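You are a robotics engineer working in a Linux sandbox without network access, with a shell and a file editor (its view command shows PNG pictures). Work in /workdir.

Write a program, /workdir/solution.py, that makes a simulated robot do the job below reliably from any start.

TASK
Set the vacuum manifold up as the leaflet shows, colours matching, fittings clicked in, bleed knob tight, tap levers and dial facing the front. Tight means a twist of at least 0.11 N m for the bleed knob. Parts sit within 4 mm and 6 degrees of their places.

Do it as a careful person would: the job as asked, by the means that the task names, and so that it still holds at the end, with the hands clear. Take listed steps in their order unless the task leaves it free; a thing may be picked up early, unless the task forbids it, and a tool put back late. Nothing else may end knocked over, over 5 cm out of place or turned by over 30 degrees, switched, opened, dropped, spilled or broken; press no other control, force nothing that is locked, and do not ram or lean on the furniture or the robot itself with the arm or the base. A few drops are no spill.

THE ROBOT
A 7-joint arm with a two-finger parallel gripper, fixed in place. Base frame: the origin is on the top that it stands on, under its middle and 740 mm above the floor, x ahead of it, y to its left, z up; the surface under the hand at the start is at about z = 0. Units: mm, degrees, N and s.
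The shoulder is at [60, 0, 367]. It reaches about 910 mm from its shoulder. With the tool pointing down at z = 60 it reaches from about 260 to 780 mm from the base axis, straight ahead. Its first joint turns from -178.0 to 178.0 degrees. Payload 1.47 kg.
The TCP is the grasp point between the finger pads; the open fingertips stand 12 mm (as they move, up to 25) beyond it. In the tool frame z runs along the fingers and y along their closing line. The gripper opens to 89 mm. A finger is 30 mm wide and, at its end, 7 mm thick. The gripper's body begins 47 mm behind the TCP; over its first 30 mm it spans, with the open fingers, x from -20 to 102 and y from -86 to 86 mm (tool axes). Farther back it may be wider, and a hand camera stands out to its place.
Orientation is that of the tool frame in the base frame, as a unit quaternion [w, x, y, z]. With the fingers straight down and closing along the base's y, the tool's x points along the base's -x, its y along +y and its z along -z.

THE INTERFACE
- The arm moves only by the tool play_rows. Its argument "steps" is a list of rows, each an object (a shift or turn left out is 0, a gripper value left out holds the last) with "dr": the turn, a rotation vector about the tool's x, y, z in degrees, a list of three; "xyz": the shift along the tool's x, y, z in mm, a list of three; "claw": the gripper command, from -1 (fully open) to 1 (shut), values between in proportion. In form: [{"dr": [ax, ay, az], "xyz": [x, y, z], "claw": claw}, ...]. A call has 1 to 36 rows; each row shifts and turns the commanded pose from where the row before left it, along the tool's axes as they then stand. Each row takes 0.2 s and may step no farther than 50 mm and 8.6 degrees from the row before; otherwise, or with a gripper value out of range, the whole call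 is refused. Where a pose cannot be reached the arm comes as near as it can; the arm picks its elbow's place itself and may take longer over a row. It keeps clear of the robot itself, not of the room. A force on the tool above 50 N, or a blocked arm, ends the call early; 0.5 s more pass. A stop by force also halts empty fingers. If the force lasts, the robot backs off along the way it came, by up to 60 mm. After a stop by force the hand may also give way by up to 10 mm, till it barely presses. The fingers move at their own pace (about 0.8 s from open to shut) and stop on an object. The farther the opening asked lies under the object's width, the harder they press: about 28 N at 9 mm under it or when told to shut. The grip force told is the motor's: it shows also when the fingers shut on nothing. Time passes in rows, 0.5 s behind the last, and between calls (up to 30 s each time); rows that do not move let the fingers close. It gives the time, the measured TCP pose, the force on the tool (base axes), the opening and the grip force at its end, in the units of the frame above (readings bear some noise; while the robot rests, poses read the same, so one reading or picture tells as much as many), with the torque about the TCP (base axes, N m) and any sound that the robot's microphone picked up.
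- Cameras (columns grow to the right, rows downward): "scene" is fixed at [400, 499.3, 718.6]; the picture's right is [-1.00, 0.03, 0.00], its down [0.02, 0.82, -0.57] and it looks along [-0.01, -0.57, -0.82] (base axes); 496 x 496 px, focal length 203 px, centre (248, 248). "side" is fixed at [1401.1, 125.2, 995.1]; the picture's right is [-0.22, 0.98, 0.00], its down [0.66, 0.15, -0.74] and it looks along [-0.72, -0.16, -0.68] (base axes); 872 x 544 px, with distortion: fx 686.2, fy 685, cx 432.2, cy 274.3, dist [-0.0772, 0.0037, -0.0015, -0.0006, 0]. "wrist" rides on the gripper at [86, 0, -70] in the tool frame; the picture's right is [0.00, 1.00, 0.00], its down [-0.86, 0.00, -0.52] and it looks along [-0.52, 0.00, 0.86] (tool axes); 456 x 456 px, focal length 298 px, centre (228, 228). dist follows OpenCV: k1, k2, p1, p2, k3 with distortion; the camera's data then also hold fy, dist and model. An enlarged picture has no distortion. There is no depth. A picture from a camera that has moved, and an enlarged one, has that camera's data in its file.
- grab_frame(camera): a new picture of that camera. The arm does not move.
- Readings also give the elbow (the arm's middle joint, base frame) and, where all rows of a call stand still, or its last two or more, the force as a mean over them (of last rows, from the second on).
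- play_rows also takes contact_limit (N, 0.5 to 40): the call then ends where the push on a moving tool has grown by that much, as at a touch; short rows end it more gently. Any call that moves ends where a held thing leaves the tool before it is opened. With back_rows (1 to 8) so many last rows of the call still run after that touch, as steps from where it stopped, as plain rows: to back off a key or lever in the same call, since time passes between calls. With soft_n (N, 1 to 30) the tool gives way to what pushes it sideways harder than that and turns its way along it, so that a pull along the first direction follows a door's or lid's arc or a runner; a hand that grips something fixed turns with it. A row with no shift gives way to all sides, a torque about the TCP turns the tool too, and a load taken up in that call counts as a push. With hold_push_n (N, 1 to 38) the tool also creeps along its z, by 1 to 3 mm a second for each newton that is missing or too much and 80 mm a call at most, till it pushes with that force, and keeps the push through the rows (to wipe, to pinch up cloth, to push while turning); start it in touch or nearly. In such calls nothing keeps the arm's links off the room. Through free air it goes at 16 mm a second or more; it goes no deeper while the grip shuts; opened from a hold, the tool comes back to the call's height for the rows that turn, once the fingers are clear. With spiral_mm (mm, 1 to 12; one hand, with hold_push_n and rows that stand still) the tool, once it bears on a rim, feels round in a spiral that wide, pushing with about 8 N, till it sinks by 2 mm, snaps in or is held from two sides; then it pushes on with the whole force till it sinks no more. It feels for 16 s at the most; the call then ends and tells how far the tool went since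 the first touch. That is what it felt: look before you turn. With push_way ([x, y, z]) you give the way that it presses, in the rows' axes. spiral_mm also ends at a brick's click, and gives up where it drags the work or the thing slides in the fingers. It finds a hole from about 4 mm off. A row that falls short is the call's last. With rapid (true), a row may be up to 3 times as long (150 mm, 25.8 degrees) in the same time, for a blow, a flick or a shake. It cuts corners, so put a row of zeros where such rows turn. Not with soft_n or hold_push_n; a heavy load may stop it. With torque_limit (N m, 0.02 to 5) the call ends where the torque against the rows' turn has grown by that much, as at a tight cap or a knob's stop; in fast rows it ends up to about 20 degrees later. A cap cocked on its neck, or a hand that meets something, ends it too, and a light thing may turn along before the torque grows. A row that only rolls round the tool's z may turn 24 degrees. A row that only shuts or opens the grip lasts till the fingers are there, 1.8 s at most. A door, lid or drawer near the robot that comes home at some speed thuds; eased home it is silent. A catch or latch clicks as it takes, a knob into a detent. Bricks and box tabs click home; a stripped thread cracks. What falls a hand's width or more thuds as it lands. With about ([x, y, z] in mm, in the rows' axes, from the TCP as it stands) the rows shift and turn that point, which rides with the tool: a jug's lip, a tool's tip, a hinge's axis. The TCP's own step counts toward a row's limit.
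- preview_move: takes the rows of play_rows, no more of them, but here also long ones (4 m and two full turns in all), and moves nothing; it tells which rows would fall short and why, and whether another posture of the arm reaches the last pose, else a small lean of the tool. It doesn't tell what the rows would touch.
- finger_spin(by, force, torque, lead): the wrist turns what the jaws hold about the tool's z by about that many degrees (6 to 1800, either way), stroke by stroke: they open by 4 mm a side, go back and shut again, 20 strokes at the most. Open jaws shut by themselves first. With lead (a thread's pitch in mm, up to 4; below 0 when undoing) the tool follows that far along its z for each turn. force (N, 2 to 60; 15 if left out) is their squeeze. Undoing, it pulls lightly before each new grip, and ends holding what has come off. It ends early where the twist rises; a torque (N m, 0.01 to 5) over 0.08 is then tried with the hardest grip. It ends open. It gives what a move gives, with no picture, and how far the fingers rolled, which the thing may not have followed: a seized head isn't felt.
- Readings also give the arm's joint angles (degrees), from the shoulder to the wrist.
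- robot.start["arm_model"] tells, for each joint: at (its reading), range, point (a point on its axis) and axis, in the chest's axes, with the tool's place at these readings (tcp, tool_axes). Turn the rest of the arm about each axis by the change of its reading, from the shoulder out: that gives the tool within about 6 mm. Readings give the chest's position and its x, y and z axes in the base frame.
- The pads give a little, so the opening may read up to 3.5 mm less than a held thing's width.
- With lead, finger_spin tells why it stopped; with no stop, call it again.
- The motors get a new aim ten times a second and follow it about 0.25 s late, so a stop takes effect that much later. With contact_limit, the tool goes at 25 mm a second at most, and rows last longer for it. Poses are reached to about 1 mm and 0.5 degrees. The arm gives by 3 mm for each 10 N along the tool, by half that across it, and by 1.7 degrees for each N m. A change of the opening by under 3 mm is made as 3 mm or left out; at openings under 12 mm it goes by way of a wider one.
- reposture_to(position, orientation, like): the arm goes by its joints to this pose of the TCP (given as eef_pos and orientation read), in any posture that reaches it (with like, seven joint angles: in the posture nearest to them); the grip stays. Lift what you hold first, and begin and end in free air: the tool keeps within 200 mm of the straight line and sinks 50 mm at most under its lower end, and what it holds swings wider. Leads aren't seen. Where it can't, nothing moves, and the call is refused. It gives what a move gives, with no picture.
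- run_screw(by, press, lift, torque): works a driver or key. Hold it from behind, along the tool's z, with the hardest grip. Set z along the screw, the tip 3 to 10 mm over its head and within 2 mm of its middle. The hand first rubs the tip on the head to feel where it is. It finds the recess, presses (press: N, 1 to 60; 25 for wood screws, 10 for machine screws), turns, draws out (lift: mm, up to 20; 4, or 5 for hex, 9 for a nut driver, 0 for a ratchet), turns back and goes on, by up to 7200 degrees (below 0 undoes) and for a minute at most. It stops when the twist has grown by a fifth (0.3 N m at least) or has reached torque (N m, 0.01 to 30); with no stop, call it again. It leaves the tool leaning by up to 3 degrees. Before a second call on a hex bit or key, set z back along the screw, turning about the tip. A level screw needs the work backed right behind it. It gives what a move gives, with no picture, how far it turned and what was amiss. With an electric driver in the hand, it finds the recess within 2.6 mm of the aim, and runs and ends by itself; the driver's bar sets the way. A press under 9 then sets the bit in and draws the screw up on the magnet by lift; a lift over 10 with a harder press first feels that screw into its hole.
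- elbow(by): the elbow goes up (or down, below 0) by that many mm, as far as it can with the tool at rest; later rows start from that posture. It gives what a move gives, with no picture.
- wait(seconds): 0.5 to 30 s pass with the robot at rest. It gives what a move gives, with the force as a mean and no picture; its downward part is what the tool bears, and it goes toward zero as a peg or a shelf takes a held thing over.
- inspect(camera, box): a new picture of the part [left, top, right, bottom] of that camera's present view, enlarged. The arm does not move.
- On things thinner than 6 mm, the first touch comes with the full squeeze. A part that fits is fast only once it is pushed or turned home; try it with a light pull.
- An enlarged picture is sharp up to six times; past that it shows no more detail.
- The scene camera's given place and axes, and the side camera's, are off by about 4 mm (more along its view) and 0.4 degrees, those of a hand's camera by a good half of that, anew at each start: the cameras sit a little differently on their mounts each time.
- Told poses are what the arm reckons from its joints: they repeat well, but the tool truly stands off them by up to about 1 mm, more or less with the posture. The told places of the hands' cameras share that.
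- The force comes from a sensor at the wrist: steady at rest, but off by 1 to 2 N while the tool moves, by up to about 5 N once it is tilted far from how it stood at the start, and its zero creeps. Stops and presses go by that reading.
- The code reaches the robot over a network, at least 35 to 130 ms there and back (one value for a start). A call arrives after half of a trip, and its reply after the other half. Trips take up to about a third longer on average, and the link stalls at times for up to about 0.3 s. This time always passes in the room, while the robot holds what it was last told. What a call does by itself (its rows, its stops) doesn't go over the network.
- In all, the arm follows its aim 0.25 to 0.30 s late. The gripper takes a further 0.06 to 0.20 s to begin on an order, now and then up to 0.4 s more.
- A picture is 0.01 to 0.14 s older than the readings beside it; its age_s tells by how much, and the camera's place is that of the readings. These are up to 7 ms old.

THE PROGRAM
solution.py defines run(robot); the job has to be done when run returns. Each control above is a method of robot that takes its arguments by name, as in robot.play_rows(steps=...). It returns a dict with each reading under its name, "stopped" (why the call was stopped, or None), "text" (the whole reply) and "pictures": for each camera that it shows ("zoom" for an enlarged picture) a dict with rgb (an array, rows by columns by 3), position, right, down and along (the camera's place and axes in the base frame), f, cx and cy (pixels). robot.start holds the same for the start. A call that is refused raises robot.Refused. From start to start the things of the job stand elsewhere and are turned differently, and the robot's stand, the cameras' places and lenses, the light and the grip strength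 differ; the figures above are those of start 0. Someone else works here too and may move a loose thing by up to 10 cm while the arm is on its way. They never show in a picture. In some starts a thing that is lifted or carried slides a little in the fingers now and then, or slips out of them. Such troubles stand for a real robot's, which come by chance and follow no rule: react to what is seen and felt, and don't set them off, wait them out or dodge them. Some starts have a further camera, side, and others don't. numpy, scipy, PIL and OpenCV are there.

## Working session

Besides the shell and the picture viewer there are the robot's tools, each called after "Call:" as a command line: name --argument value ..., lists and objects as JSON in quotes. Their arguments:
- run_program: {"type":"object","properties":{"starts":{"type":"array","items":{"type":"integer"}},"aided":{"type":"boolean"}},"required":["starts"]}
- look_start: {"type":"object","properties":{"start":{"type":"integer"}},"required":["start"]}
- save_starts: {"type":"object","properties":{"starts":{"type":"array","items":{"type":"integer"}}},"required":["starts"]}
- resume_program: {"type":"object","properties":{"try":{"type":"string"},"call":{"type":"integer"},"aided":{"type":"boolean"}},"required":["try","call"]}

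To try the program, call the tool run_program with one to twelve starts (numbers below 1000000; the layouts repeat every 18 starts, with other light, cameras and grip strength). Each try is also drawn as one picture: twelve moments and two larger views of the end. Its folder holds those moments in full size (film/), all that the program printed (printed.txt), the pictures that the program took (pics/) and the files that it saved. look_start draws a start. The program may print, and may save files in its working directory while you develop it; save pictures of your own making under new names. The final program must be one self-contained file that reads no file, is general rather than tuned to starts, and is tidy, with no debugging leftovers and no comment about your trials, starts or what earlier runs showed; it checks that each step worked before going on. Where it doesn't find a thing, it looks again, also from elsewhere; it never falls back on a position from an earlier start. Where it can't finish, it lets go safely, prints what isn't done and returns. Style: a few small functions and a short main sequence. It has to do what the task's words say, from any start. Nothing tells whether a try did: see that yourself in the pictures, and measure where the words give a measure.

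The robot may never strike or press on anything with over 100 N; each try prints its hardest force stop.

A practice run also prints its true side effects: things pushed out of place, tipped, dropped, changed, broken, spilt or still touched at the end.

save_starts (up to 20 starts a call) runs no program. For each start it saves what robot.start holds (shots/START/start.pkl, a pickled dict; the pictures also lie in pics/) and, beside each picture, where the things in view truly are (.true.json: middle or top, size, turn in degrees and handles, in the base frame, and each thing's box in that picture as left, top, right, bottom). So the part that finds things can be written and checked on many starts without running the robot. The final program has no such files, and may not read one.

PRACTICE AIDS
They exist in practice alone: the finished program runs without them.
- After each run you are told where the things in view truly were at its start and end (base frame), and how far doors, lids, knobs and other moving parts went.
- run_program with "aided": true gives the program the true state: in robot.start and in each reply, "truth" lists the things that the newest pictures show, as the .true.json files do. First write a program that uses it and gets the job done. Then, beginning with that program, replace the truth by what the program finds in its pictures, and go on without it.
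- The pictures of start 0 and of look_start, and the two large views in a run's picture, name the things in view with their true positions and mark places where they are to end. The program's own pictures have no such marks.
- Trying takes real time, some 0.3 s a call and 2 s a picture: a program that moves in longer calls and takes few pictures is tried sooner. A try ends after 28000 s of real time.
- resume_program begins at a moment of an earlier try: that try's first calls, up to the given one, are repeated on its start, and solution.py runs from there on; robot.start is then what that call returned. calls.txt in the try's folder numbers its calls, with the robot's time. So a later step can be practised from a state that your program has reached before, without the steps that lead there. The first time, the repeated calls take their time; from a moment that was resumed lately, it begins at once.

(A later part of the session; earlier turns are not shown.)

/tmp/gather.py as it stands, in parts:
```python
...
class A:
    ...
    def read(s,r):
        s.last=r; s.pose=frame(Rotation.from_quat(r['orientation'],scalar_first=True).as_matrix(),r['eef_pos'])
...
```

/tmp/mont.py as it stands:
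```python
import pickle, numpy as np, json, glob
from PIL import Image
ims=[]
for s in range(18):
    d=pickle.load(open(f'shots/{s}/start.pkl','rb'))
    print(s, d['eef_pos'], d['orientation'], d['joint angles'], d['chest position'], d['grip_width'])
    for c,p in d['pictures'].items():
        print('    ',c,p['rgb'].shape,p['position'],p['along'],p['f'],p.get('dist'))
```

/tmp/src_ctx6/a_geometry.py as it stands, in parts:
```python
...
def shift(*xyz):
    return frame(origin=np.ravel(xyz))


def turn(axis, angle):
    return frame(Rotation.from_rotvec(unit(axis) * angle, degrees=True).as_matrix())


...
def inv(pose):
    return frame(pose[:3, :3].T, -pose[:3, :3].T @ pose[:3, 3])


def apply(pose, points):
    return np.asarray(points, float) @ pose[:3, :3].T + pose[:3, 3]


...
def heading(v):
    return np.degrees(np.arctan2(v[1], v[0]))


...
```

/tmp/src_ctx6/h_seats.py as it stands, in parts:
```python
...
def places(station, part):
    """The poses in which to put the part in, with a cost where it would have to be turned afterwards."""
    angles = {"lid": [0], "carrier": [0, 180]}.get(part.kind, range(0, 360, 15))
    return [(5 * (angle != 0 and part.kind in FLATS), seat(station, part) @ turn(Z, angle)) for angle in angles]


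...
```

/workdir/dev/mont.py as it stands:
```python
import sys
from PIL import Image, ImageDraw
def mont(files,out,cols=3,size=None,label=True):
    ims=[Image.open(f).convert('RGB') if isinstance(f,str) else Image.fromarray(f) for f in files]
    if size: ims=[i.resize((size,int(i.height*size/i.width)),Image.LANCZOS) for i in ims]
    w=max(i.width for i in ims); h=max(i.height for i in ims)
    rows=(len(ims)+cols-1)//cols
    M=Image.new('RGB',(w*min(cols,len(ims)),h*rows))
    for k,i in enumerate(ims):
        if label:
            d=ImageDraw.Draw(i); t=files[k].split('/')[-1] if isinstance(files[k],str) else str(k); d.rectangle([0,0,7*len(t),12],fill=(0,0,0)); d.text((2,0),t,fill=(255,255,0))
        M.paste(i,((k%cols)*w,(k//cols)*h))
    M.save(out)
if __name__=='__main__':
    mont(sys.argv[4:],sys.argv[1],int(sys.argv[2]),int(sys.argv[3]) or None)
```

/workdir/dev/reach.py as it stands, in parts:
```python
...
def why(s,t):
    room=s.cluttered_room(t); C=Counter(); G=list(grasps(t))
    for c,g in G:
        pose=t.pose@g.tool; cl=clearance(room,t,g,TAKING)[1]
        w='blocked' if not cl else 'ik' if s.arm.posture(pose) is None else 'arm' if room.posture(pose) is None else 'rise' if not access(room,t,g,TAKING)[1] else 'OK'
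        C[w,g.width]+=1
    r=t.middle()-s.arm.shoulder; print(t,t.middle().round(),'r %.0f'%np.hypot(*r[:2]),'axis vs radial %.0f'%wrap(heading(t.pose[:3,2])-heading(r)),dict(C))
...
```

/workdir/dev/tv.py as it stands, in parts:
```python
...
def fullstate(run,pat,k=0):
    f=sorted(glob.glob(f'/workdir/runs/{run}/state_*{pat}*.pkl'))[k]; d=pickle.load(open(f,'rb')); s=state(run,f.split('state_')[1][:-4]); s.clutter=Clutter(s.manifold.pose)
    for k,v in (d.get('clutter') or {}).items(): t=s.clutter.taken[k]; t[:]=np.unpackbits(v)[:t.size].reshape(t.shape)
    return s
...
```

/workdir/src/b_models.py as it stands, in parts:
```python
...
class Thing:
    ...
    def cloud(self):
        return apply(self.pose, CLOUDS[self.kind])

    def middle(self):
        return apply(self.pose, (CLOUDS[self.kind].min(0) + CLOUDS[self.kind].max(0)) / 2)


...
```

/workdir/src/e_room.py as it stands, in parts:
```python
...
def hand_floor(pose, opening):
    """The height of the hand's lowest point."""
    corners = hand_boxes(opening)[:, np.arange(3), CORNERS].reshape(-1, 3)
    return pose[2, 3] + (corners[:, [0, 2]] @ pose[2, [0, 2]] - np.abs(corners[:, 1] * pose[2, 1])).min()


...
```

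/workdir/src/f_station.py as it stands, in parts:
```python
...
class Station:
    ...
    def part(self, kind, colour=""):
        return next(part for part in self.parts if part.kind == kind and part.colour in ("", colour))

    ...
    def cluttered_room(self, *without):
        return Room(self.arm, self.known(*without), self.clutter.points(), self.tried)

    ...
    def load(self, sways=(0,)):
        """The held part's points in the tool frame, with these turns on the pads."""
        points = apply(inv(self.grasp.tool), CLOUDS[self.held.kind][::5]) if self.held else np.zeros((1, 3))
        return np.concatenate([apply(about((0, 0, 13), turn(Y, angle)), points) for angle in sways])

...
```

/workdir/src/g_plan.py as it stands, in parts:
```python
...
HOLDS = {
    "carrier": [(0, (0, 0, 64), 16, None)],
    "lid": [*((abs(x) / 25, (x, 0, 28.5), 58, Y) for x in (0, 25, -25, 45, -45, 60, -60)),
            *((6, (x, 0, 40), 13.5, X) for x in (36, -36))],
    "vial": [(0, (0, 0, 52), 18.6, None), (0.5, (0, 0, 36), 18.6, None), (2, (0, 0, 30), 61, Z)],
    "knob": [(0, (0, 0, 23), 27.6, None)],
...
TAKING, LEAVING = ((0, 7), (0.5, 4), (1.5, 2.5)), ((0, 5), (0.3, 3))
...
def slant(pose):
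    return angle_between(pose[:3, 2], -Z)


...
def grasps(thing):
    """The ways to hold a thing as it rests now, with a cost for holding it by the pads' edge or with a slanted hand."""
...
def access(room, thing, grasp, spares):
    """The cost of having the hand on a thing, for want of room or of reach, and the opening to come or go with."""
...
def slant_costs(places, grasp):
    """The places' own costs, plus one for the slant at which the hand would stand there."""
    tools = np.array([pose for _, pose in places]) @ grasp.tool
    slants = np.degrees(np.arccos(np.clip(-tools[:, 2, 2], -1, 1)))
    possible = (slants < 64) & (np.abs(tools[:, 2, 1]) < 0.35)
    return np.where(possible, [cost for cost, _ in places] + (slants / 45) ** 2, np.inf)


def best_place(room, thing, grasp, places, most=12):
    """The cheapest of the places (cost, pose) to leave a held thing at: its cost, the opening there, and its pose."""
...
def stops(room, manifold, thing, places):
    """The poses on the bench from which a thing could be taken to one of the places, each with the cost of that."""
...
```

```bash
cd /workdir; cat src/i_steps.py; cat dev/reach.py dev/planall.py dev/why.py
```

```text
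# ---------------------------------------------------------------- taking and leaving

def hover(station, part, grasp):
    station.arm.open_to(grasp.wide)
    pose = part.pose @ grasp.tool
    station.travel(pose, max(50, 95 - hand_floor(pose, grasp.wide)))


def grip(station, part, grasp):
    """Goes down onto a part from just above it and shuts the fingers on it."""
    arm, pose = station.arm, part.pose @ grasp.tool
    arm.move(raised(pose, 12), 10, contact_limit=8)
    arm.move(pose, 3, contact_limit=8)
    arm.open_to(0)
    if abs(arm.width - grasp.width + 1) > 3.5:
        arm.open_to(grasp.wide)
        raise Setback(f"the fingers did not shut on the {part} as they should")
    grasp.tool = grasp.first = grasp.tool @ twist(untwist(inv(pose) @ arm.pose) * (1, 0, 1, 0, 1, 0))
    station.held, station.grasp, station.taken_from = part, grasp, part.pose


def pick(station, part, grasp, views):
    """Takes a loose part and lifts it till it is free to go."""
    arm = station.arm
    hover(station, part, grasp)
    view = station.close_view(part.cloud())
    found = resting_fit(part, views + [view], (3, 1.5, 0.8))
    note_hover(station, found, view)
    if likeness_in(found, [view]) < 0.4 and view.shows(found.cloud()).mean() > 0.5:
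        raise Setback(f"the {part} has moved")
    part.pose = squared(found).pose
    grip(station, part, grasp)
    arm.move(raised(arm.pose, 15), 5)
    way = (station.cluttered_room().way_out(arm.width, station.load()) - arm.pose)[:3, 3]
    if way.any():
        arm.move(shift(way) @ arm.pose, 5, contact_limit=8)
        station.taken_from = shift(way) @ station.taken_from


def has_slid(station):
    """Sees how the part sits in the fingers now, and tells whether that has changed much."""
    station.check_hold()
    grasp, view = station.grasp, station.close_view(station.held.cloud())
    before = station.held.at(view.tool @ inv(grasp.tool))
    found = fit_in_hand(before, view)
    note_grasp(station, view, before, found)
    grasp.tool = inv(found.pose) @ view.tool
    return np.abs(untwist(inv(before.pose) @ found.pose)).max() > 2


def bring_over(station, place, height):
    """Brings the held part well above a place, and tells whether it is still held as it was."""
    station.travel(place @ station.grasp.tool, max(height + 30, 110 - place[2, 3]))
    return not has_slid(station)


def release(station):
    arm = station.arm
    arm.open_to(station.grasp.leave)
    station.held = None
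    arm.move(raised(arm.pose, 20), 5)
    arm.move(raised(arm.pose, 40))


def put_down(station, place):
    """Puts the held part down on the bench."""
    arm, grasp, pose = station.arm, station.grasp, station.arm.pose
    if np.linalg.norm((pose - place @ grasp.tool)[:2, 3]) > 3 or pose[2, 3] > (place @ grasp.tool)[2, 3] + 20:
        bring_over(station, place, 20)
        pose, room = place @ grasp.tool, station.cluttered_room()
        if hand_floor(pose, grasp.width) < 0.8 or room.gap(pose, grasp.leave) < 0.5 or room.posture(pose) is None:
            pose = place @ grasp.first
        station.travel(pose, 110)
        arm.move(raised(pose, 30), 15)
    arm.slide(raised(arm.pose, (place @ grasp.first - arm.pose)[2, 3] - 8), 3, contact_limit=4)
    station.check_hold()
    release(station)


def back_off(station):
    """After a setback: puts a part that is still held back where it came from, and lifts the hand clear."""
    arm = station.arm
    with suppress(Setback):
        if station.held:
            station.check_hold()
            station.grasp.leave = station.grasp.wide
            if arm.pose[2, 3] > (station.taken_from @ station.grasp.first)[2, 3] + 20:
                arm.slide(raised(arm.pose, 25), 4, contact_limit=10)
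            put_down(station, station.taken_from)
    with suppress(Setback):
        if station.held:
            arm.slide(raised(arm.pose, -hand_floor(arm.pose, arm.width)), 4, contact_limit=4)
            station.held.pose = arm.pose @ inv(station.grasp.tool)
            release(station)
    with suppress(Setback):
        arm.move(raised(arm.pose, np.clip(110 - hand_floor(arm.pose, arm.width), 40, 110)), 10)
        arm.open_to(FULLY_OPEN)


# ---------------------------------------------------------------- putting in

def carry(station, place):
    """Brings the held part over its hole. If it slides in the fingers, the hand may have to stand another way there."""
    part, grasp = station.held, station.grasp
    for _ in range(4):
        if bring_over(station, place, SEATS[part.kind][2]):
            return place
        _, leave, place = best_place(station.cluttered_room(), part, grasp, places(station, part))
        if place is None:
            break
        grasp.leave = leave
    raise Setback(f"the {part} has slid too far in the fingers")


def lower(station, place):
    """Lowers the held part till it touches something, and returns its height above the place."""
    arm = station.arm
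    station.check_hold()
    height = station.held.pose[2, 3] - place[2, 3]
    if arm.slide(raised(arm.pose, -height - 7), 2 + max(height, 0) // 12, contact_limit=4):
        raise Setback(f"there is nothing under the {station.held}")
    station.check_hold()
    note(station, place, "down")
    return station.held.pose[2, 3] - place[2, 3]


def probe(station, place, aside):
    """Lowers the held part so much beside the place, and returns its height; one that holds on in its hole counts as 0."""
    arm, goal = station.arm, raised(place @ station.grasp.tool, SEATS[station.held.kind][2] + 5)
    if arm.pose[2, 3] < goal[2, 3] and not arm.slide(raised(arm.pose, (goal - arm.pose)[2, 3]), 3, contact_limit=7):
        lower(station, place)
        return 0
    arm.move(shift(aside) @ goal, 5, contact_limit=7)
    return lower(station, place)


def insert(station, place):
    """Puts the held part into its hole, trying round about if it lands on the rim."""
    arm, part = station.arm, station.held
    place = carry(station, place)
    note_state(station, f"{part} over")
    enough = min(0.55 * SEATS[part.kind][2], 8)
    arm.heard.clear()
    for number in range(11):
        left = probe(station, place, 1.1 * number ** 0.5 * turn(Z, 137.5 * number)[:3, 0])
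        if part.kind == "cartridge":
            enough = left + 1 if arm.press(19, 3.3) > 2.2 and arm.pushed > 7 else -9
        elif part.kind != "knob" and left > 2.5 and arm.rub() > 1:
            left = lower(station, place)
        if left < enough or arm.clicked() or part.kind == "knob":
            break
        if number % 4 == 1 and arm.slide(raised(arm.pose, SEATS[part.kind][2] + 10 - left), 3, contact_limit=7):
            place = carry(station, place)
    else:
        raise Setback(f"the {part} does not go in")
    release(station)
    facing = np.abs(untwist(inv(seat(station, part)) @ place)).max() < 1
    part.pose = place if part.kind in FLATS else seat(station, part)
    part.square = part.kind not in FLATS or (facing and station.grasp.width == FLATS[part.kind][1])
    part.done = part.kind in DROP_IN or arm.clicked()


def plan(station, part, aside):
    """The grasp with which to move a part, where to, and whether that is its hole rather than a stop on the way."""
    room, goals = station.cluttered_room(part), places(station, part)
    cost, grasp, place = NO_WAY if aside else plan_transfer(room, part, goals)
    if cost > 5.5 + 5 * (part.kind in FLATS) and part.detours < 3:
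        _, way_round, stop = plan_detour(room, station.manifold, part, goals, min(cost + 2, 22))
        if way_round:
            return way_round, stop, False
    return grasp, place, True


def make_room(station, part):
    """Moves the loose part that lies nearest to this one out of the way."""
    tree = cKDTree(part.cloud())
    near = [(-tree.query(other.cloud())[0].min() - 25 * other.detours, other) for other in station.known(part)
            if other in station.parts and not in_hole(station, other)]
    if not near or ranked(near)[0][0] < -70:
        raise Setback(f"the fingers cannot get at the {part}")
    other = ranked(near)[0][1]
    other.detours += 1
    bring(station, other, aside=True)


def bring(station, part, aside=False):
    """Takes a loose part to its hole, or else to where it can be gripped better."""
    if not aside:
        sight_hole(station, part)
    views = station.examine(part) or look_at_seat(station, part) or station.search(part)
    part.done, part.square = False, part.kind not in FLATS
    if in_hole(station, part):
        return
    part.pose = squared(part).pose
    grasp, place, direct = plan(station, part, aside)
    if grasp is None:
        return None if aside else make_room(station, part)
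    note_plan(station, part, grasp, place, direct)
    station.tried += [part.pose @ grasp.tool, place @ grasp.tool]
    pick(station, part, grasp, views)
    if direct:
        insert(station, place)
    else:
        put_down(station, place)
        part.detours += 1
    del station.tried[-2:]


# ---------------------------------------------------------------- making fast

def from_above(station, part, tip, opening, yaws, turns=(0,)):
    """The tool's best pose on a part in its hole, pointing down with its tip at a spot, with room for some turns."""
    room, options = station.room(part), []
    for yaw in yaws:
        tool = shift(tip) @ turn(Z, yaw) @ turn(Y, 180) @ shift(0, 0, -fingertip(opening))
        poses = [part.pose @ turn(Z, angle) @ tool for angle in turns]
        first = room.posture(poses[0])
        if first is not None and room.posture(poses[-1], first) is not None:
            gap = min(room.gap(pose, opening, 10) for pose in poses)
            if gap > 0.5:
                options.append((gap - abs(first[6] - station.arm.joints[6]) / 200, tool))
    if not options:
        raise Setback(f"the fingers cannot get at the {part}")
    return ranked(options)[0][1]


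def turn_to_front(station, part):
    """Grips a fitting that stands in its hole by its flat faces, and turns it."""
    arm, (tip, width), askew = station.arm, FLATS[part.kind], azimuth(station, part)
    back, seen = np.clip(-askew, -100, 100), apply(part.pose, tip)
    part.pose = seat(station, part) @ shift(0, 0, 1.5 * (not part.done)) @ turn(Z, askew)
    goal = part.pose @ turn(Z, back)
    tool = from_above(station, part, tip, width + 10, (0, 180), np.linspace(0, back, 13))
    grasp = Grasp(tool, width, width + 16, width + 10)
    part.pose = shift((seen - apply(part.pose, tip)) * (0.5, 0.5, 0)) @ part.pose
    hover(station, part, grasp)
    grip(station, part, grasp)
    station.held = None
    turned = all(arm.slide(goal @ tool, contact_limit=15, torque_limit=0.5) for _ in range(2))
    note(station, goal, "turned")
    release(station)
    part.pose, part.square = goal, turned and back == -askew


def push_home(station, part):
    """Presses a part into its hole with the shut fingertips, no harder than it takes to click, and sets it upright."""
    arm, points = station.arm, CLOUDS[part.kind]
    top = points[np.linalg.norm(points[:, :2], axis=1) < 10, 2].max()
    lean = part.pose[:3, 2] * (top, top, 0) * (part.kind == "cartridge")
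    part.pose = seat(station, part) @ turn(Z, azimuth(station, part))
    pose = shift(lean) @ part.pose @ from_above(station, part, (0, 0, top), 0, range(0, 360, 30))
    arm.open_to(0)
    station.travel(pose, 60)
    arm.move(raised(pose, 14), 10, contact_limit=6)
    arm.heard.clear()
    if arm.slide(raised(pose, -6), 2, contact_limit=4) or arm.pose[2, 3] > pose[2, 3] + 9:
        part.pose = None
        raise Setback(f"the {part} does not stand in its hole")
    height = (arm.pose - pose)[2, 3]
    height -= arm.press(8 if part.kind in DROP_IN else 39, aside=-lean)
    part.done = arm.clicked() or height < 2
    note_pushed(station, height, lean)
    arm.move(raised(arm.pose, 50), 10)


def tighten(station, knob):
    """Screws the knob in by short strokes, for which the hand has room beside the tank, till it twice resists.

    If it never does and can be lifted, it has missed its thread and is put in again.
    """
    arm, resisted = station.arm, 0
    knob.pose = seat(station, knob)
    grasp = Grasp(from_above(station, knob, (0, 0, 18), 42, (90, 270), (-20, 20)), 27.6, 42, 42)
    pose = knob.pose @ grasp.tool
    hover(station, knob, grasp)
    arm.move(raised(pose, 4), 6, contact_limit=8)
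    for stroke in range(64):
        arm.move(raised(pose, max(4 - stroke / 9, 0)) @ turn(Z, -20), contact_limit=10)
        arm.call("finger_spin", by=40, force=15, torque=0.15, lead=1)
        resisted = resisted + 1 if "torque asked for" in arm.text else 0
        if resisted == 2:
            note(station, None, f"tight after {stroke}")
            knob.done = True
            arm.move(pose, contact_limit=10)
            arm.move(raised(pose, 70), 10)
            return
    knob.pose = raised(knob.pose, 6)
    grip(station, knob, grasp)
    if arm.slide(raised(arm.pose, 10), 2, contact_limit=6):
        insert(station, seat(station, knob))
    else:
        release(station)


# ---------------------------------------------------------------- the job

def advance(station, part):
    """Does the next thing that the part needs. Tells whether it is finished."""
    if not in_hole(station, part):
        bring(station, part)
    elif part.kind == "vial":
        return True
    elif not look_at_seat(station, part):
        part.pose = None
        raise Setback(f"the {part} is not seen in its hole")
    elif part.kind in FLATS and (not part.square or abs(azimuth(station, part)) > 7):
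        turn_to_front(station, part)
    elif not part.done or offset(station, part)[2] > 3.5:
        (tighten if part.kind == "knob" else push_home)(station, part)
    else:
        part.pose = seat(station, part) @ twist(offset(station, part) * (1, 1, 0, 0, 0, 1) * (part.kind in LARGE))
        return True
    return False


def persist(station, step, *arguments, tries=14):
    """Repeats a step till it tells that it is finished, backing off after each setback."""
    for _ in range(tries):
        try:
            if step(station, *arguments):
                return True
        except Setback as setback:
            print(f"Trying again: {setback}.")
            back_off(station)
    return False


def run(robot):
    station = Station(robot)
    to_do = list(station.parts)
    if persist(station, Station.take_stock, tries=3):
        while to_do and persist(station, advance, to_do[0]):
            to_do.pop(0)
    back_off(station)
    print("Not done: " + ", ".join(map(str, to_do)) if to_do else "The manifold is set up.")
exec(open('/workdir/dev/kview.py').read().split("if __name__")[0])
from collections import Counter
def why(s,t):
    room=s.cluttered_room(t); C=Counter(); G=list(grasps(t))
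    for c,g in G:
        pose=t.pose@g.tool; cl=clearance(room,t,g,TAKING)[1]
        w='blocked' if not cl else 'ik' if s.arm.posture(pose) is None else 'arm' if room.posture(pose) is None else 'rise' if not access(room,t,g,TAKING)[1] else 'OK'
        C[w,g.width]+=1
    r=t.middle()-s.arm.shoulder; print(t,t.middle().round(),'r %.0f'%np.hypot(*r[:2]),'axis vs radial %.0f'%wrap(heading(t.pose[:3,2])-heading(r)),dict(C))
if __name__=='__main__':
    s=fullstate('038_start7','green_cartridge'); why(s,s.part('cartridge','green'))
    s=fullstate('038_start12','red_cartridge'); why(s,s.part('cartridge','red')); why(s,s.part('cartridge','green'))
    for tilt in (0,15,30,38,45,52,60,70):
        for flip in (0,180):
            best=0
            for r in range(700,900,4):
                pose=shift(60+r,0,2)@turn(Y,180-tilt)@turn(Z,flip)@shift(0,0,-24); pose=raised(pose,1.3-hand_floor(pose,20))
                j=s.arm.posture(pose)
                if j is not None: best=(r,j.round(),apply(pose,(0,0,15)).round())
            print(tilt,flip,best)
exec(open('/workdir/dev/tv.py').read())
for n in sys.argv[1:]:
    s=Station(FakeRobot(n)); P=pickle.load(open(f'/tmp/poses{n}.pkl','rb'))
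    for t,p in zip(s.things,P): t.pose=p
    s.clutter=Clutter(s.manifold.pose); s.clutter.taken=pickle.load(open(f'/tmp/clut{n}.pkl','rb'))
    out=[]; T0=time.time()
    for t in s.parts:
        if t.pose is not None and t.kind not in __import__('os').environ.get('SKIP',''):
            t.pose=squared(t).pose; t0=time.time(); room=s.cluttered_room(t); c,g,pl=plan_transfer(room,t,places(s,t)); how=''
            if g is None or c>6+5*(t.kind in('gauge','tap')):
                d=plan_detour(room,s.manifold,t,places(s,t),20); how=f'DETOUR(direct {c:.1f})'; c,g,pl=d if d[1] else (c,g,pl)
            nm=t.colour[:1]+t.kind[:4]
            if g is None: out.append(f'{nm} NONE {time.time()-t0:.0f}s')
            elif c>4+5*(t.kind=='gauge') or how or time.time()-t0>8: out.append(f'{nm}: {how} {c:.1f} w{g.width:.0f} sl {slant(t.pose@g.tool):.0f}/{slant(pl@g.tool):.0f} {time.time()-t0:.0f}s')
        t.pose=seat(s,t)
    print('==',n,'%.0fs'%(time.time()-T0),'; '.join(out))
import sys; ARGS=sys.argv[1:]; __name__='lib'
exec(open('/workdir/dev/scene.py').read())
from collections import Counter
ims=[]
for a in ARGS:
    n,name=a.split(':'); s,t=scene(n,name); t.pose=squared(t).pose; room=s.cluttered_room(t); M=s.manifold.pose
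    C=Counter(); best=-99
    G=list(grasps(t))
    for c,g in G[::len(G)//300+1]:
        pose=t.pose@g.tool; gap=room.gap(pose,g.width); cl=clearance(room,t,g,TAKING)[1]
        why='shut' if gap<=.5 else 'open' if not cl else 'ik' if s.arm.posture(pose) is None else 'arm' if room.posture(pose) is None else 'rise' if not access(room,t,g,TAKING)[1] else 'OK'
        if why=='OK' and best_place(room,t,g,places(s,t))[1]: why='OK+place'
        C[why]+=1; best=max(best,gap)
    print(a,'at',apply(inv(M),t.middle()).round(),'r %.0f'%np.linalg.norm(t.middle()[:2]-(60,0)),'up',t.pose[2,:3].round(2),dict(C),'best gap %.1f'%best)
    k=int(__import__("os").environ.get("K",2)); R=300//k; im=np.zeros((2*R*k,2*R*k,3),np.uint8); c=apply(inv(M),t.middle())
    P=apply(inv(M),room.barred); P=P[np.argsort(P[:,2])]; P=P[P[:,2]<200]
    LUT=cv2.applyColorMap(np.uint8([range(256)]),cv2.COLORMAP_JET)[0][:,::-1]
    for pts,col in ((P,None),(apply(inv(M),t.cloud()),(255,0,255))):
        pts=pts[(np.abs(pts[:,:2]-c[:2])<R-3).all(1)]; u=np.int32((pts[:,0]-c[0]+R)*k); v=np.int32((R-pts[:,1]+c[1])*k)
        for du,dv in itertools.product(range(2*k),repeat=2): im[v+dv,u+du]=col or LUT[np.clip(30+pts[:,2]*2,0,255).astype(int)]
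    b=unit((apply(inv(M),(60,0,0))-c)[:2]); cv2.arrowedLine(im,(40,60),(int(40+30*b[0]),int(60-30*b[1])),(255,255,255),2)
    cv2.putText(im,a,(5,22),0,.8,(255,255,255),2); ims.append(im)
mont(ims,'/tmp/m.png',4,400)
```

```bash
cd /workdir; cat dev/tv.py dev/kview.py dev/scene.py | head -120; ls runs | tail -30; ls runs/038_start12 | grep -v jpg | tail -20
```

```text
import sys,pickle,glob,json,time
for f in sorted(glob.glob('/workdir/src/*.py')): exec(compile(open(f).read(),f,'exec'))
exec(open('/workdir/dev/hooks.py').read())
sys.path.insert(0,'/workdir/dev')
from mont import mont
TRUTH=json.load(open('/workdir/dev/truth.json'))
def mk(tiles,tint,lens=CAMERA,opening=88.8):
    p=tiles[0]; tool=frame(np.stack([p['right'],p['down'],p['along']],1),p['position'])@inv(CAMERA)
    t=[levelled(q['rgb'],tint) for q in tiles]
    rgb=t[0] if len(t)==1 else np.concatenate([np.concatenate(t[:2],1),np.concatenate(t[2:],1)])
    return View(rgb,p['f'],(p['cx'],p['cy']),tool,lens,opening,tint)
def unpack(p,lens,tint): return View(p[0].astype(np.float32),p[1],p[2],p[3],lens,p[4],tint)
NAMES={'carrier':'vial carrier','lid':'manifold lid','nipple':'brass hose nipple','gauge':'small dial gauge'}
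def truth_err(s,t):
    n=NAMES.get(t.kind,str(t)); T=TRUTH[str(int(s)%18)]
    if n not in T: return None
    return t.middle()-T[n]['centre']
class FakeRobot:
    def __init__(s,n): s.start=pickle.load(open(f'/workdir/shots/{int(n)%18}/start.pkl','rb'))
def pic(run,name,lens=CAMERA,tint=np.array([-.11,-.08]),opening=88):
    from PIL import Image
    d=json.load(open(f'/workdir/runs/{run}/pics/{name}.json')); d['rgb']=np.array(Image.open(f'/workdir/runs/{run}/pics/{name}.png').convert('RGB'))
    return mk([d],tint,lens,opening)
def state(run,pat):
    d=pickle.load(open(sorted(glob.glob(f'/workdir/runs/{run}/state_*{pat}*.pkl'))[0],'rb')); s=Station(FakeRobot(run.split('start')[1])); s.lens,s.tint=d['lens'],d['tint']
    for t,a,b in zip(s.things,d['poses'],d['done']): t.pose,t.done=a,b
    if d['held'] is not None: s.held,s.grasp=s.things[d['held']],Grasp(**d['grasp'])
    s.n=d['n']; return s
def rectify(view,T,xr,yr,k=8,grid=5):
    "picture on the x-y plane of frame T"
    xs=np.arange(xr[0],xr[1],1/k);ys=np.arange(yr[1],yr[0],-1/k)
    P=apply(T,np.stack(np.meshgrid(xs,ys,0),-1)[:,:,0]); uv=np.float32(view.project(P))
    im=cv2.remap(np.uint8(np.clip(view.rgb,0,255)),uv[...,0],uv[...,1],cv2.INTER_CUBIC); ov=im.copy()
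    for x in range(int(np.ceil(xr[0]/grid))*grid,int(xr[1])+1,grid): u=int(round((x-xr[0])*k)); cv2.line(ov,(u,0),(u,im.shape[0]),(255,0,255),1)
    for y in range(int(np.ceil(yr[0]/grid))*grid,int(yr[1])+1,grid): v=int(round((yr[1]-y)*k)); cv2.line(ov,(0,v),(im.shape[1],v),(255,0,255),1)
    im=cv2.addWeighted(im,.65,ov,.35,0)
    for x in range(int(np.ceil(xr[0]/grid/2))*grid*2,int(xr[1])+1,2*grid): cv2.putText(im,str(x),(int((x-xr[0])*k)+2,im.shape[0]-4),0,.4,(255,0,255),1)
    for y in range(int(np.ceil(yr[0]/grid/2))*grid*2,int(yr[1])+1,2*grid): cv2.putText(im,str(y),(2,int((yr[1]-y)*k)-2),0,.4,(255,0,255),1)
    return im
def fullstate(run,pat,k=0):
    f=sorted(glob.glob(f'/workdir/runs/{run}/state_*{pat}*.pkl'))[k]; d=pickle.load(open(f,'rb')); s=state(run,f.split('state_')[1][:-4]); s.clutter=Clutter(s.manifold.pose)
    for k,v in (d.get('clutter') or {}).items(): t=s.clutter.taken[k]; t[:]=np.unpackbits(v)[:t.size].reshape(t.shape)
    return s
def clutmap(s,k=1):
    im=np.zeros((330,500,3),np.uint8)
    for i,l in enumerate(s.clutter.taken): im[...,i]=255*s.clutter.taken[l]
    for t in s.known():
        q=np.round((apply(inv(s.manifold.pose),t.cloud())[:,:2]+(440,380))/2).astype(int); q=q[(q>=0).all(1)&(q<(500,330)).all(1)]; im[q[:,1],q[:,0]]=np.maximum(im[q[:,1],q[:,0]],70)
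    return cv2.resize(im[::-1],None,fx=k,fy=k,interpolation=cv2.INTER_NEAREST)
def shots(run,a,b):
    "names of the zoom pictures taken in calls a..b"
    calls=[int(l.split()[0]) for l in open(f'/workdir/runs/{run}/calls.txt') if 'inspect' in l]
    names=sorted((f.split('/')[-1][:-4] for f in glob.glob(f'/workdir/runs/{run}/pics/*zoom.png')),key=lambda n:int(n.split('_')[0]))
    return [n for c,n in zip(calls,names) if a<=c<=b]
exec(open('/workdir/dev/tv.py').read())
def K(f):
    d=pickle.load(open(f,'rb')); vs=[unpack(p,d['lens'],d['tint']) for p in d['views']]; return d,vs,Thing(d['kind'],d['colour'],d['pose'])
if __name__=='__main__':
    ims=[]
    for f in sys.argv[2:]:
        d,vs,t=K(f)
        for v in vs:
            im=overlay(v,[t]); im=cv2.resize(im,(456,456),interpolation=cv2.INTER_AREA); cv2.putText(im,f.split('start')[1][:-4],(30,12),0,.45,(255,255,0),1); ims.append(im)
    mont(ims,'/tmp/m.png',int(sys.argv[1]),None if int(sys.argv[1])<4 else 380)
exec(open('/workdir/dev/tv.py').read())
def scene(n,upto):
    s=Station(FakeRobot(n)); P=pickle.load(open(f'/tmp/poses{n}.pkl','rb'))
    for t,p in zip(s.things,P): t.pose=p
    s.clutter=Clutter(s.manifold.pose); s.clutter.taken=pickle.load(open(f'/tmp/clut{n}.pkl','rb'))
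    for t in s.parts:
        if str(t)==upto: return s,t
        t.pose=seat(s,t)
if __name__=='__main__':
    s,t=scene(sys.argv[1],sys.argv[2]); room=s.cluttered_room(t); print(apply(inv(s.manifold.pose),t.middle()),t.pose[2])
    G=list(grasps(t)); print(len(G))
    from collections import Counter
    C=Counter()
    for c,g in G:
        a=access(room,t,g,((0,7),(0.5,4),(1.5,2.5))); sl=round(slant(t.pose@g.tool))
        if sl<30: continue
        ok=[access(room,t.at(p),g,((0,5),(.3,3))) for _,p in places(s,t)[::2] if slant(p@g.tool)<62]
        C[sl,'pick',a is not None,'place',any(ok)]+=1
    for k in sorted(C): print(k,C[k])
028_start0
029_start10
029_start15
029_start17
029_start9
032_start9
033_start10
034_start10
035_start10
036_start0
037_start1
037_start11
037_start12
037_start13
037_start16
037_start2
037_start3
037_start4
037_start5
037_start6
037_start7
037_start8
038_start0
038_start12
038_start16
038_start17
038_start3
038_start4
038_start6
038_start7
state_0333_lid.pkl
state_0361_lid_over.pkl
state_0373_knob.pkl
state_0407_knob_over.pkl
state_0534_nipple.pkl
state_0652_nipple_over.pkl
state_0693_gauge.pkl
state_0767_gauge_over.pkl
state_0847_red_tap.pkl
state_0881_red_tap_over.pkl
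state_0923_yellow_tap.pkl
state_0958_yellow_tap_over.pkl
state_1003_green_tap.pkl
state_1036_green_tap_over.pkl
state_1076_blue_tap.pkl
state_1107_blue_tap_over.pkl
state_1148_red_cartridge.pkl
state_1317_yellow_cartridge.pkl
state_1348_yellow_cartridge_over.pkl
state_1400_green_cartridge.pkl
```

```bash
cd /workdir; cat > dev/near.py <<'E'
exec(open('/workdir/dev/kview.py').read().split("if __name__")[0])
def nearmap(s,t,k=3,R=110):
    "top view, robot at the left (radial = right)"
    room=s.cluttered_room(t); c=t.middle(); F=shift(c*(1,1,0))@turn(Z,heading(c-s.arm.shoulder)); im=np.zeros((2*R*k,2*R*k,3),np.uint8)
    P=apply(inv(F),room.barred); P=P[np.argsort(P[:,2])]; P=P[P[:,2]<200]
    LUT=cv2.applyColorMap(np.uint8([range(256)]),cv2.COLORMAP_JET)[0][:,::-1]
    for pts,col in ((P,None),(apply(inv(F),t.cloud()),(255,0,255))):
        pts=pts[(np.abs(pts[:,:2])<R-3).all(1)]; u=np.int32((pts[:,0]+R)*k); v=np.int32((R-pts[:,1])*k)
        for du,dv in itertools.product(range(2*k),repeat=2): im[v+dv,u+du]=col or LUT[np.clip(30+pts[:,2]*2,0,255).astype(int)]
    cv2.putText(im,f'{t} r{np.hypot(*(c-s.arm.shoulder)[:2]):.0f}',(5,22),0,.8,(255,255,255),2); return im
if __name__=='__main__':
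    a=fullstate('038_start7','green_cartridge'); b=fullstate('038_start12','red_cartridge')
    mont([nearmap(a,a.part('cartridge','green')),nearmap(b,b.part('cartridge','red'))],'/tmp/m.png',2,600)
E
rm -f /tmp/m.png; OMP_NUM_THREADS=1 python3 dev/near.py; ls runs/038_start7 | grep -i -E "png|green_cart"; python3 - <<'E'
import json
T=json.load(open('/workdir/dev/truth.json'))
import numpy as np
for s in map(str,range(18)):
    out=[]
    for n,v in T[s].items():
        c=np.array(v['centre']); r=np.hypot(c[0]-60,c[1])
        if r>720 and any(k in n for k in('cartr','vial','tap','gauge','nipple','lid')): out.append(f"{n}:{r:.0f}")
    print(s,out)
E
```

```text
film.png
state_1279_green_cartridge.pkl
0 []
1 ['yellow vial:770']
2 ['red vial:789', 'yellow cartridge:835']
3 ['yellow vial:797', 'yellow cartridge:742', 'green cartridge:742']
4 ['yellow cartridge:809']
5 ['red vial:808', 'red tap:727']
6 ['yellow vial:834', 'red cartridge:806']
7 ['yellow vial:842', 'yellow cartridge:745', 'green cartridge:826']
8 ['vial carrier:774']
9 ['yellow vial:750']
10 ['yellow cartridge:740']
11 ['yellow cartridge:753', 'blue cartridge:721']
12 ['red vial:763', 'green vial:774', 'red cartridge:795', 'green cartridge:791']
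13 ['green vial:782', 'red cartridge:739', 'blue cartridge:739']
14 ['vial carrier:784']
15 ['red vial:755', 'green cartridge:757', 'blue cartridge:724']
16 ['blue vial:829', 'red cartridge:810', 'blue cartridge:776']
17 ['yellow cartridge:738']
```

View /tmp/m.png

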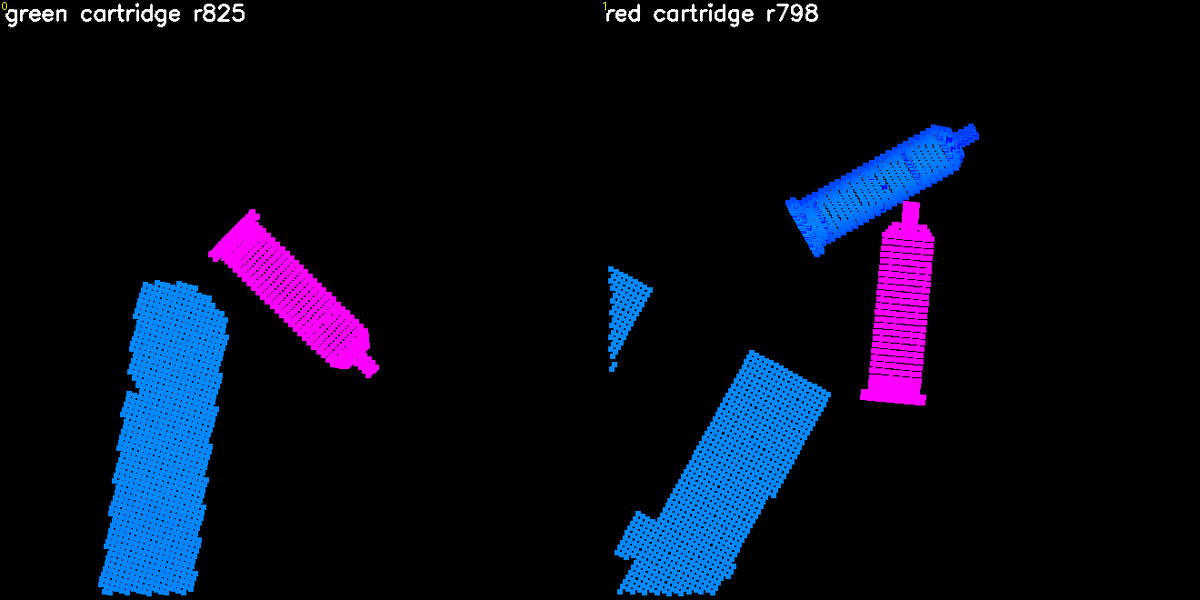

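```bash
cd /workdir; cat > /tmp/t.py <<'E'
exec(open('/workdir/dev/reach.py').read().split("if __name__")[0])
s=fullstate('038_start7','green_cartridge'); t=s.part('cartridge','green'); room=s.cluttered_room(t)
print(t.pose.round(2))
t0=time.time(); opts=list(stops(room,s.manifold,t,places(s,t))); print(len(opts),time.time()-t0,sorted(round(o[0],1) for o in opts)[:10])
for c,g in grasps(t):
    a=access(room,t,g,TAKING)
    if a[1]:
        print(c,a,slant(t.pose@g.tool),(t.pose@g.tool)[2,1],hand_floor(t.pose@g.tool,g.width+6), best_place(room,t,g,opts,30)[:2])
        p=opts[0][1]; print(slant_costs(opts,g).min(), hand_floor(p@g.tool,g.width), hand_floor(p@g.tool,g.width+6))
HOLDS['cartridge']+=[(1,(0,0,58),17.4,None),(1,(0,0,24),17.4,None),(2.5,(0,0,71),22,None)]
why(s,t); s=fullstate('038_start12','red_cartridge'); why(s,s.part('cartridge','red')); why(s,s.part('cartridge','green'))
E
OMP_NUM_THREADS=1 python3 /tmp/t.py
```

```text
Traceback (most recent call last):
  File "/tmp/t.py", line 1, in <module>
    exec(open('/workdir/dev/reach.py').read().split("if __name__")[0])
    ~~~~^^^^^^^^^^^^^^^^^^^^^^^^^^^^^^^^^^^^^^^^^^^^^^^^^^^^^^^^^^^^^^
  File "<string>", line 1
    exec(open('/workdir/dev/kview.py').read().split("
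                                                    ^
SyntaxError: unterminated string literal (detected at line 1)
```

```bash
cd /workdir; cat > dev/lib.py <<'E'
__name__='lib'
for _f in ('reach','near'): exec(open(f'/workdir/dev/{_f}.py').read())
E
sed -i "1s#.*#exec(open('/workdir/dev/lib.py').read())#" /tmp/t.py; OMP_NUM_THREADS=1 python3 /tmp/t.py
```

```text
[[   0.      0.96   -0.29  794.95]
 [  -0.      0.29    0.96 -429.69]
 [   1.     -0.      0.      8.78]
 [   0.      0.      0.      1.  ]]
47 9.506951570510864 [np.float64(3.1), np.float64(3.2), np.float64(3.2), np.float64(3.2), np.float64(3.2), np.float64(3.2), np.float64(3.3), np.float64(3.3), np.float64(3.3), np.float64(3.4)]
3.4366760103835996 (np.float64(2.4645826081451068), 25.4) 45.86397052570956 -0.17364817660903856 1.3000000000000043 (np.float64(4.092975425888272), 27.4)
4.091799989627061 1.8219969986439537 1.3124726288391244
green cartridge [ 784. -395.    9.] r 825 axis vs radial 136 {('blocked', 17.4): 219, ('ik', 17.4): 403, ('OK', 17.4): 1, ('arm', 17.4): 1, ('ik', 74): 299, ('blocked', 74): 49, ('blocked', 22): 159, ('ik', 22): 29}
red cartridge [ 828. -218.    9.] r 798 axis vs radial -95 {('ik', 17.4): 519, ('blocked', 17.4): 105, ('blocked', 74): 348, ('blocked', 22): 150, ('ik', 22): 38}
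green cartridge [ 835. -173.    9.] r 794 axis vs radial -154 {('blocked', 17.4): 540, ('ik', 74): 282, ('blocked', 74): 54, ('OK', 17.4): 16, ('ik', 17.4): 46, ('arm', 17.4): 8, ('ik', 22): 114, ('blocked', 22): 37, ('OK', 22): 22, ('arm', 22): 11}
```

```bash
cd /workdir; grep -h -A3 -E " w (74|61|47|35.5) " runs/03[78]_start*/printed.txt | cut -c1-170 | head -60; grep -c . runs/038_start7/printed.txt; grep -v '^$' runs/038_start7/printed.txt | tail -42 | cut -c1-150 | head -30
```

```text
nipple #524 DETOUR slants 30 30 w 47 61 lik 0.91 at [-94.  74.   8.]
    hover lik 0.95 shown 1.00
    held 0.52 
  host manifold [-0.1  0.1 -0. ] lik 0.79 2
--
nipple #533 DETOUR slants 8 8 w 47 61 lik 0.90 at [19. 76.  8.]
    hover lik 0.93 shown 1.00
    held 0.69 SLID [-2.   2.2  0.5] 0.86
  host manifold [-0. -0.  0.] lik 0.81 2
--
red cartridge #1180 DETOUR slants 30 30 w 74 88 lik 0.92 at [396.   6.   9.]
    hover lik 0.94 shown 1.00
    held 0.71 SLID [-1.5  1.5 -5.2] 0.91
  host lid [-0. -0. -0.] lik 0.89 2
--
red cartridge #1290 DETOUR slants 30 30 w 74 88 lik 0.90 at [-46.  71.   9.]
    hover lik 0.92 shown 1.00
Trying again: the fingers did not shut on the red cartridge as they should.
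  (setback at #1305)
--
yellow cartridge #1187 DETOUR slants 15 15 w 74 88 lik 0.91 at [73. 68.  9.]
    hover lik 0.91 shown 1.00
    held 0.68 
  host lid [ 0.1  0.1 -0.1] lik 0.71 2
257
  host lid [-0.4 -0.2  0. ] lik 0.75 2
Trying again: the fingers cannot get at the green cartridge.
  (setback at #1295)
  host lid [ 0.2 -0.1 -0.1] lik 0.75 2
Trying again: the fingers cannot get at the green cartridge.
  (setback at #1312)
  host lid [ 0.3 -0.1  0. ] lik 0.75 2
Trying again: the fingers cannot get at the green cartridge.
  (setback at #1329)
  host lid [-0.3  0.1  0. ] lik 0.75 2
Trying again: the fingers cannot get at the green cartridge.
  (setback at #1346)
  host lid [ 0.2  0.1 -0.1] lik 0.74 2
Trying again: the fingers cannot get at the green cartridge.
  (setback at #1363)
  host lid [-0.2 -0.  -0. ] lik 0.73 2
Trying again: the fingers cannot get at the green cartridge.
  (setback at #1380)
  host lid [ 0.4 -0.1  0.1] lik 0.75 2
Trying again: the fingers cannot get at the green cartridge.
  (setback at #1397)
  host lid [-0.2  0.3 -0.1] lik 0.74 2
Trying again: the fingers cannot get at the green cartridge.
  (setback at #1414)
  host lid [-0.  -0.1  0.1] lik 0.75 2
Trying again: the fingers cannot get at the green cartridge.
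  (setback at #1431)
FAILED green cartridge
  host lid [ 0. -0. -0.] lik 0.90 2
blue cartridge #1449 direct slants 38 52 w 17.4 31.4 lik 0.93 at [ 182. -198.    9.]
```

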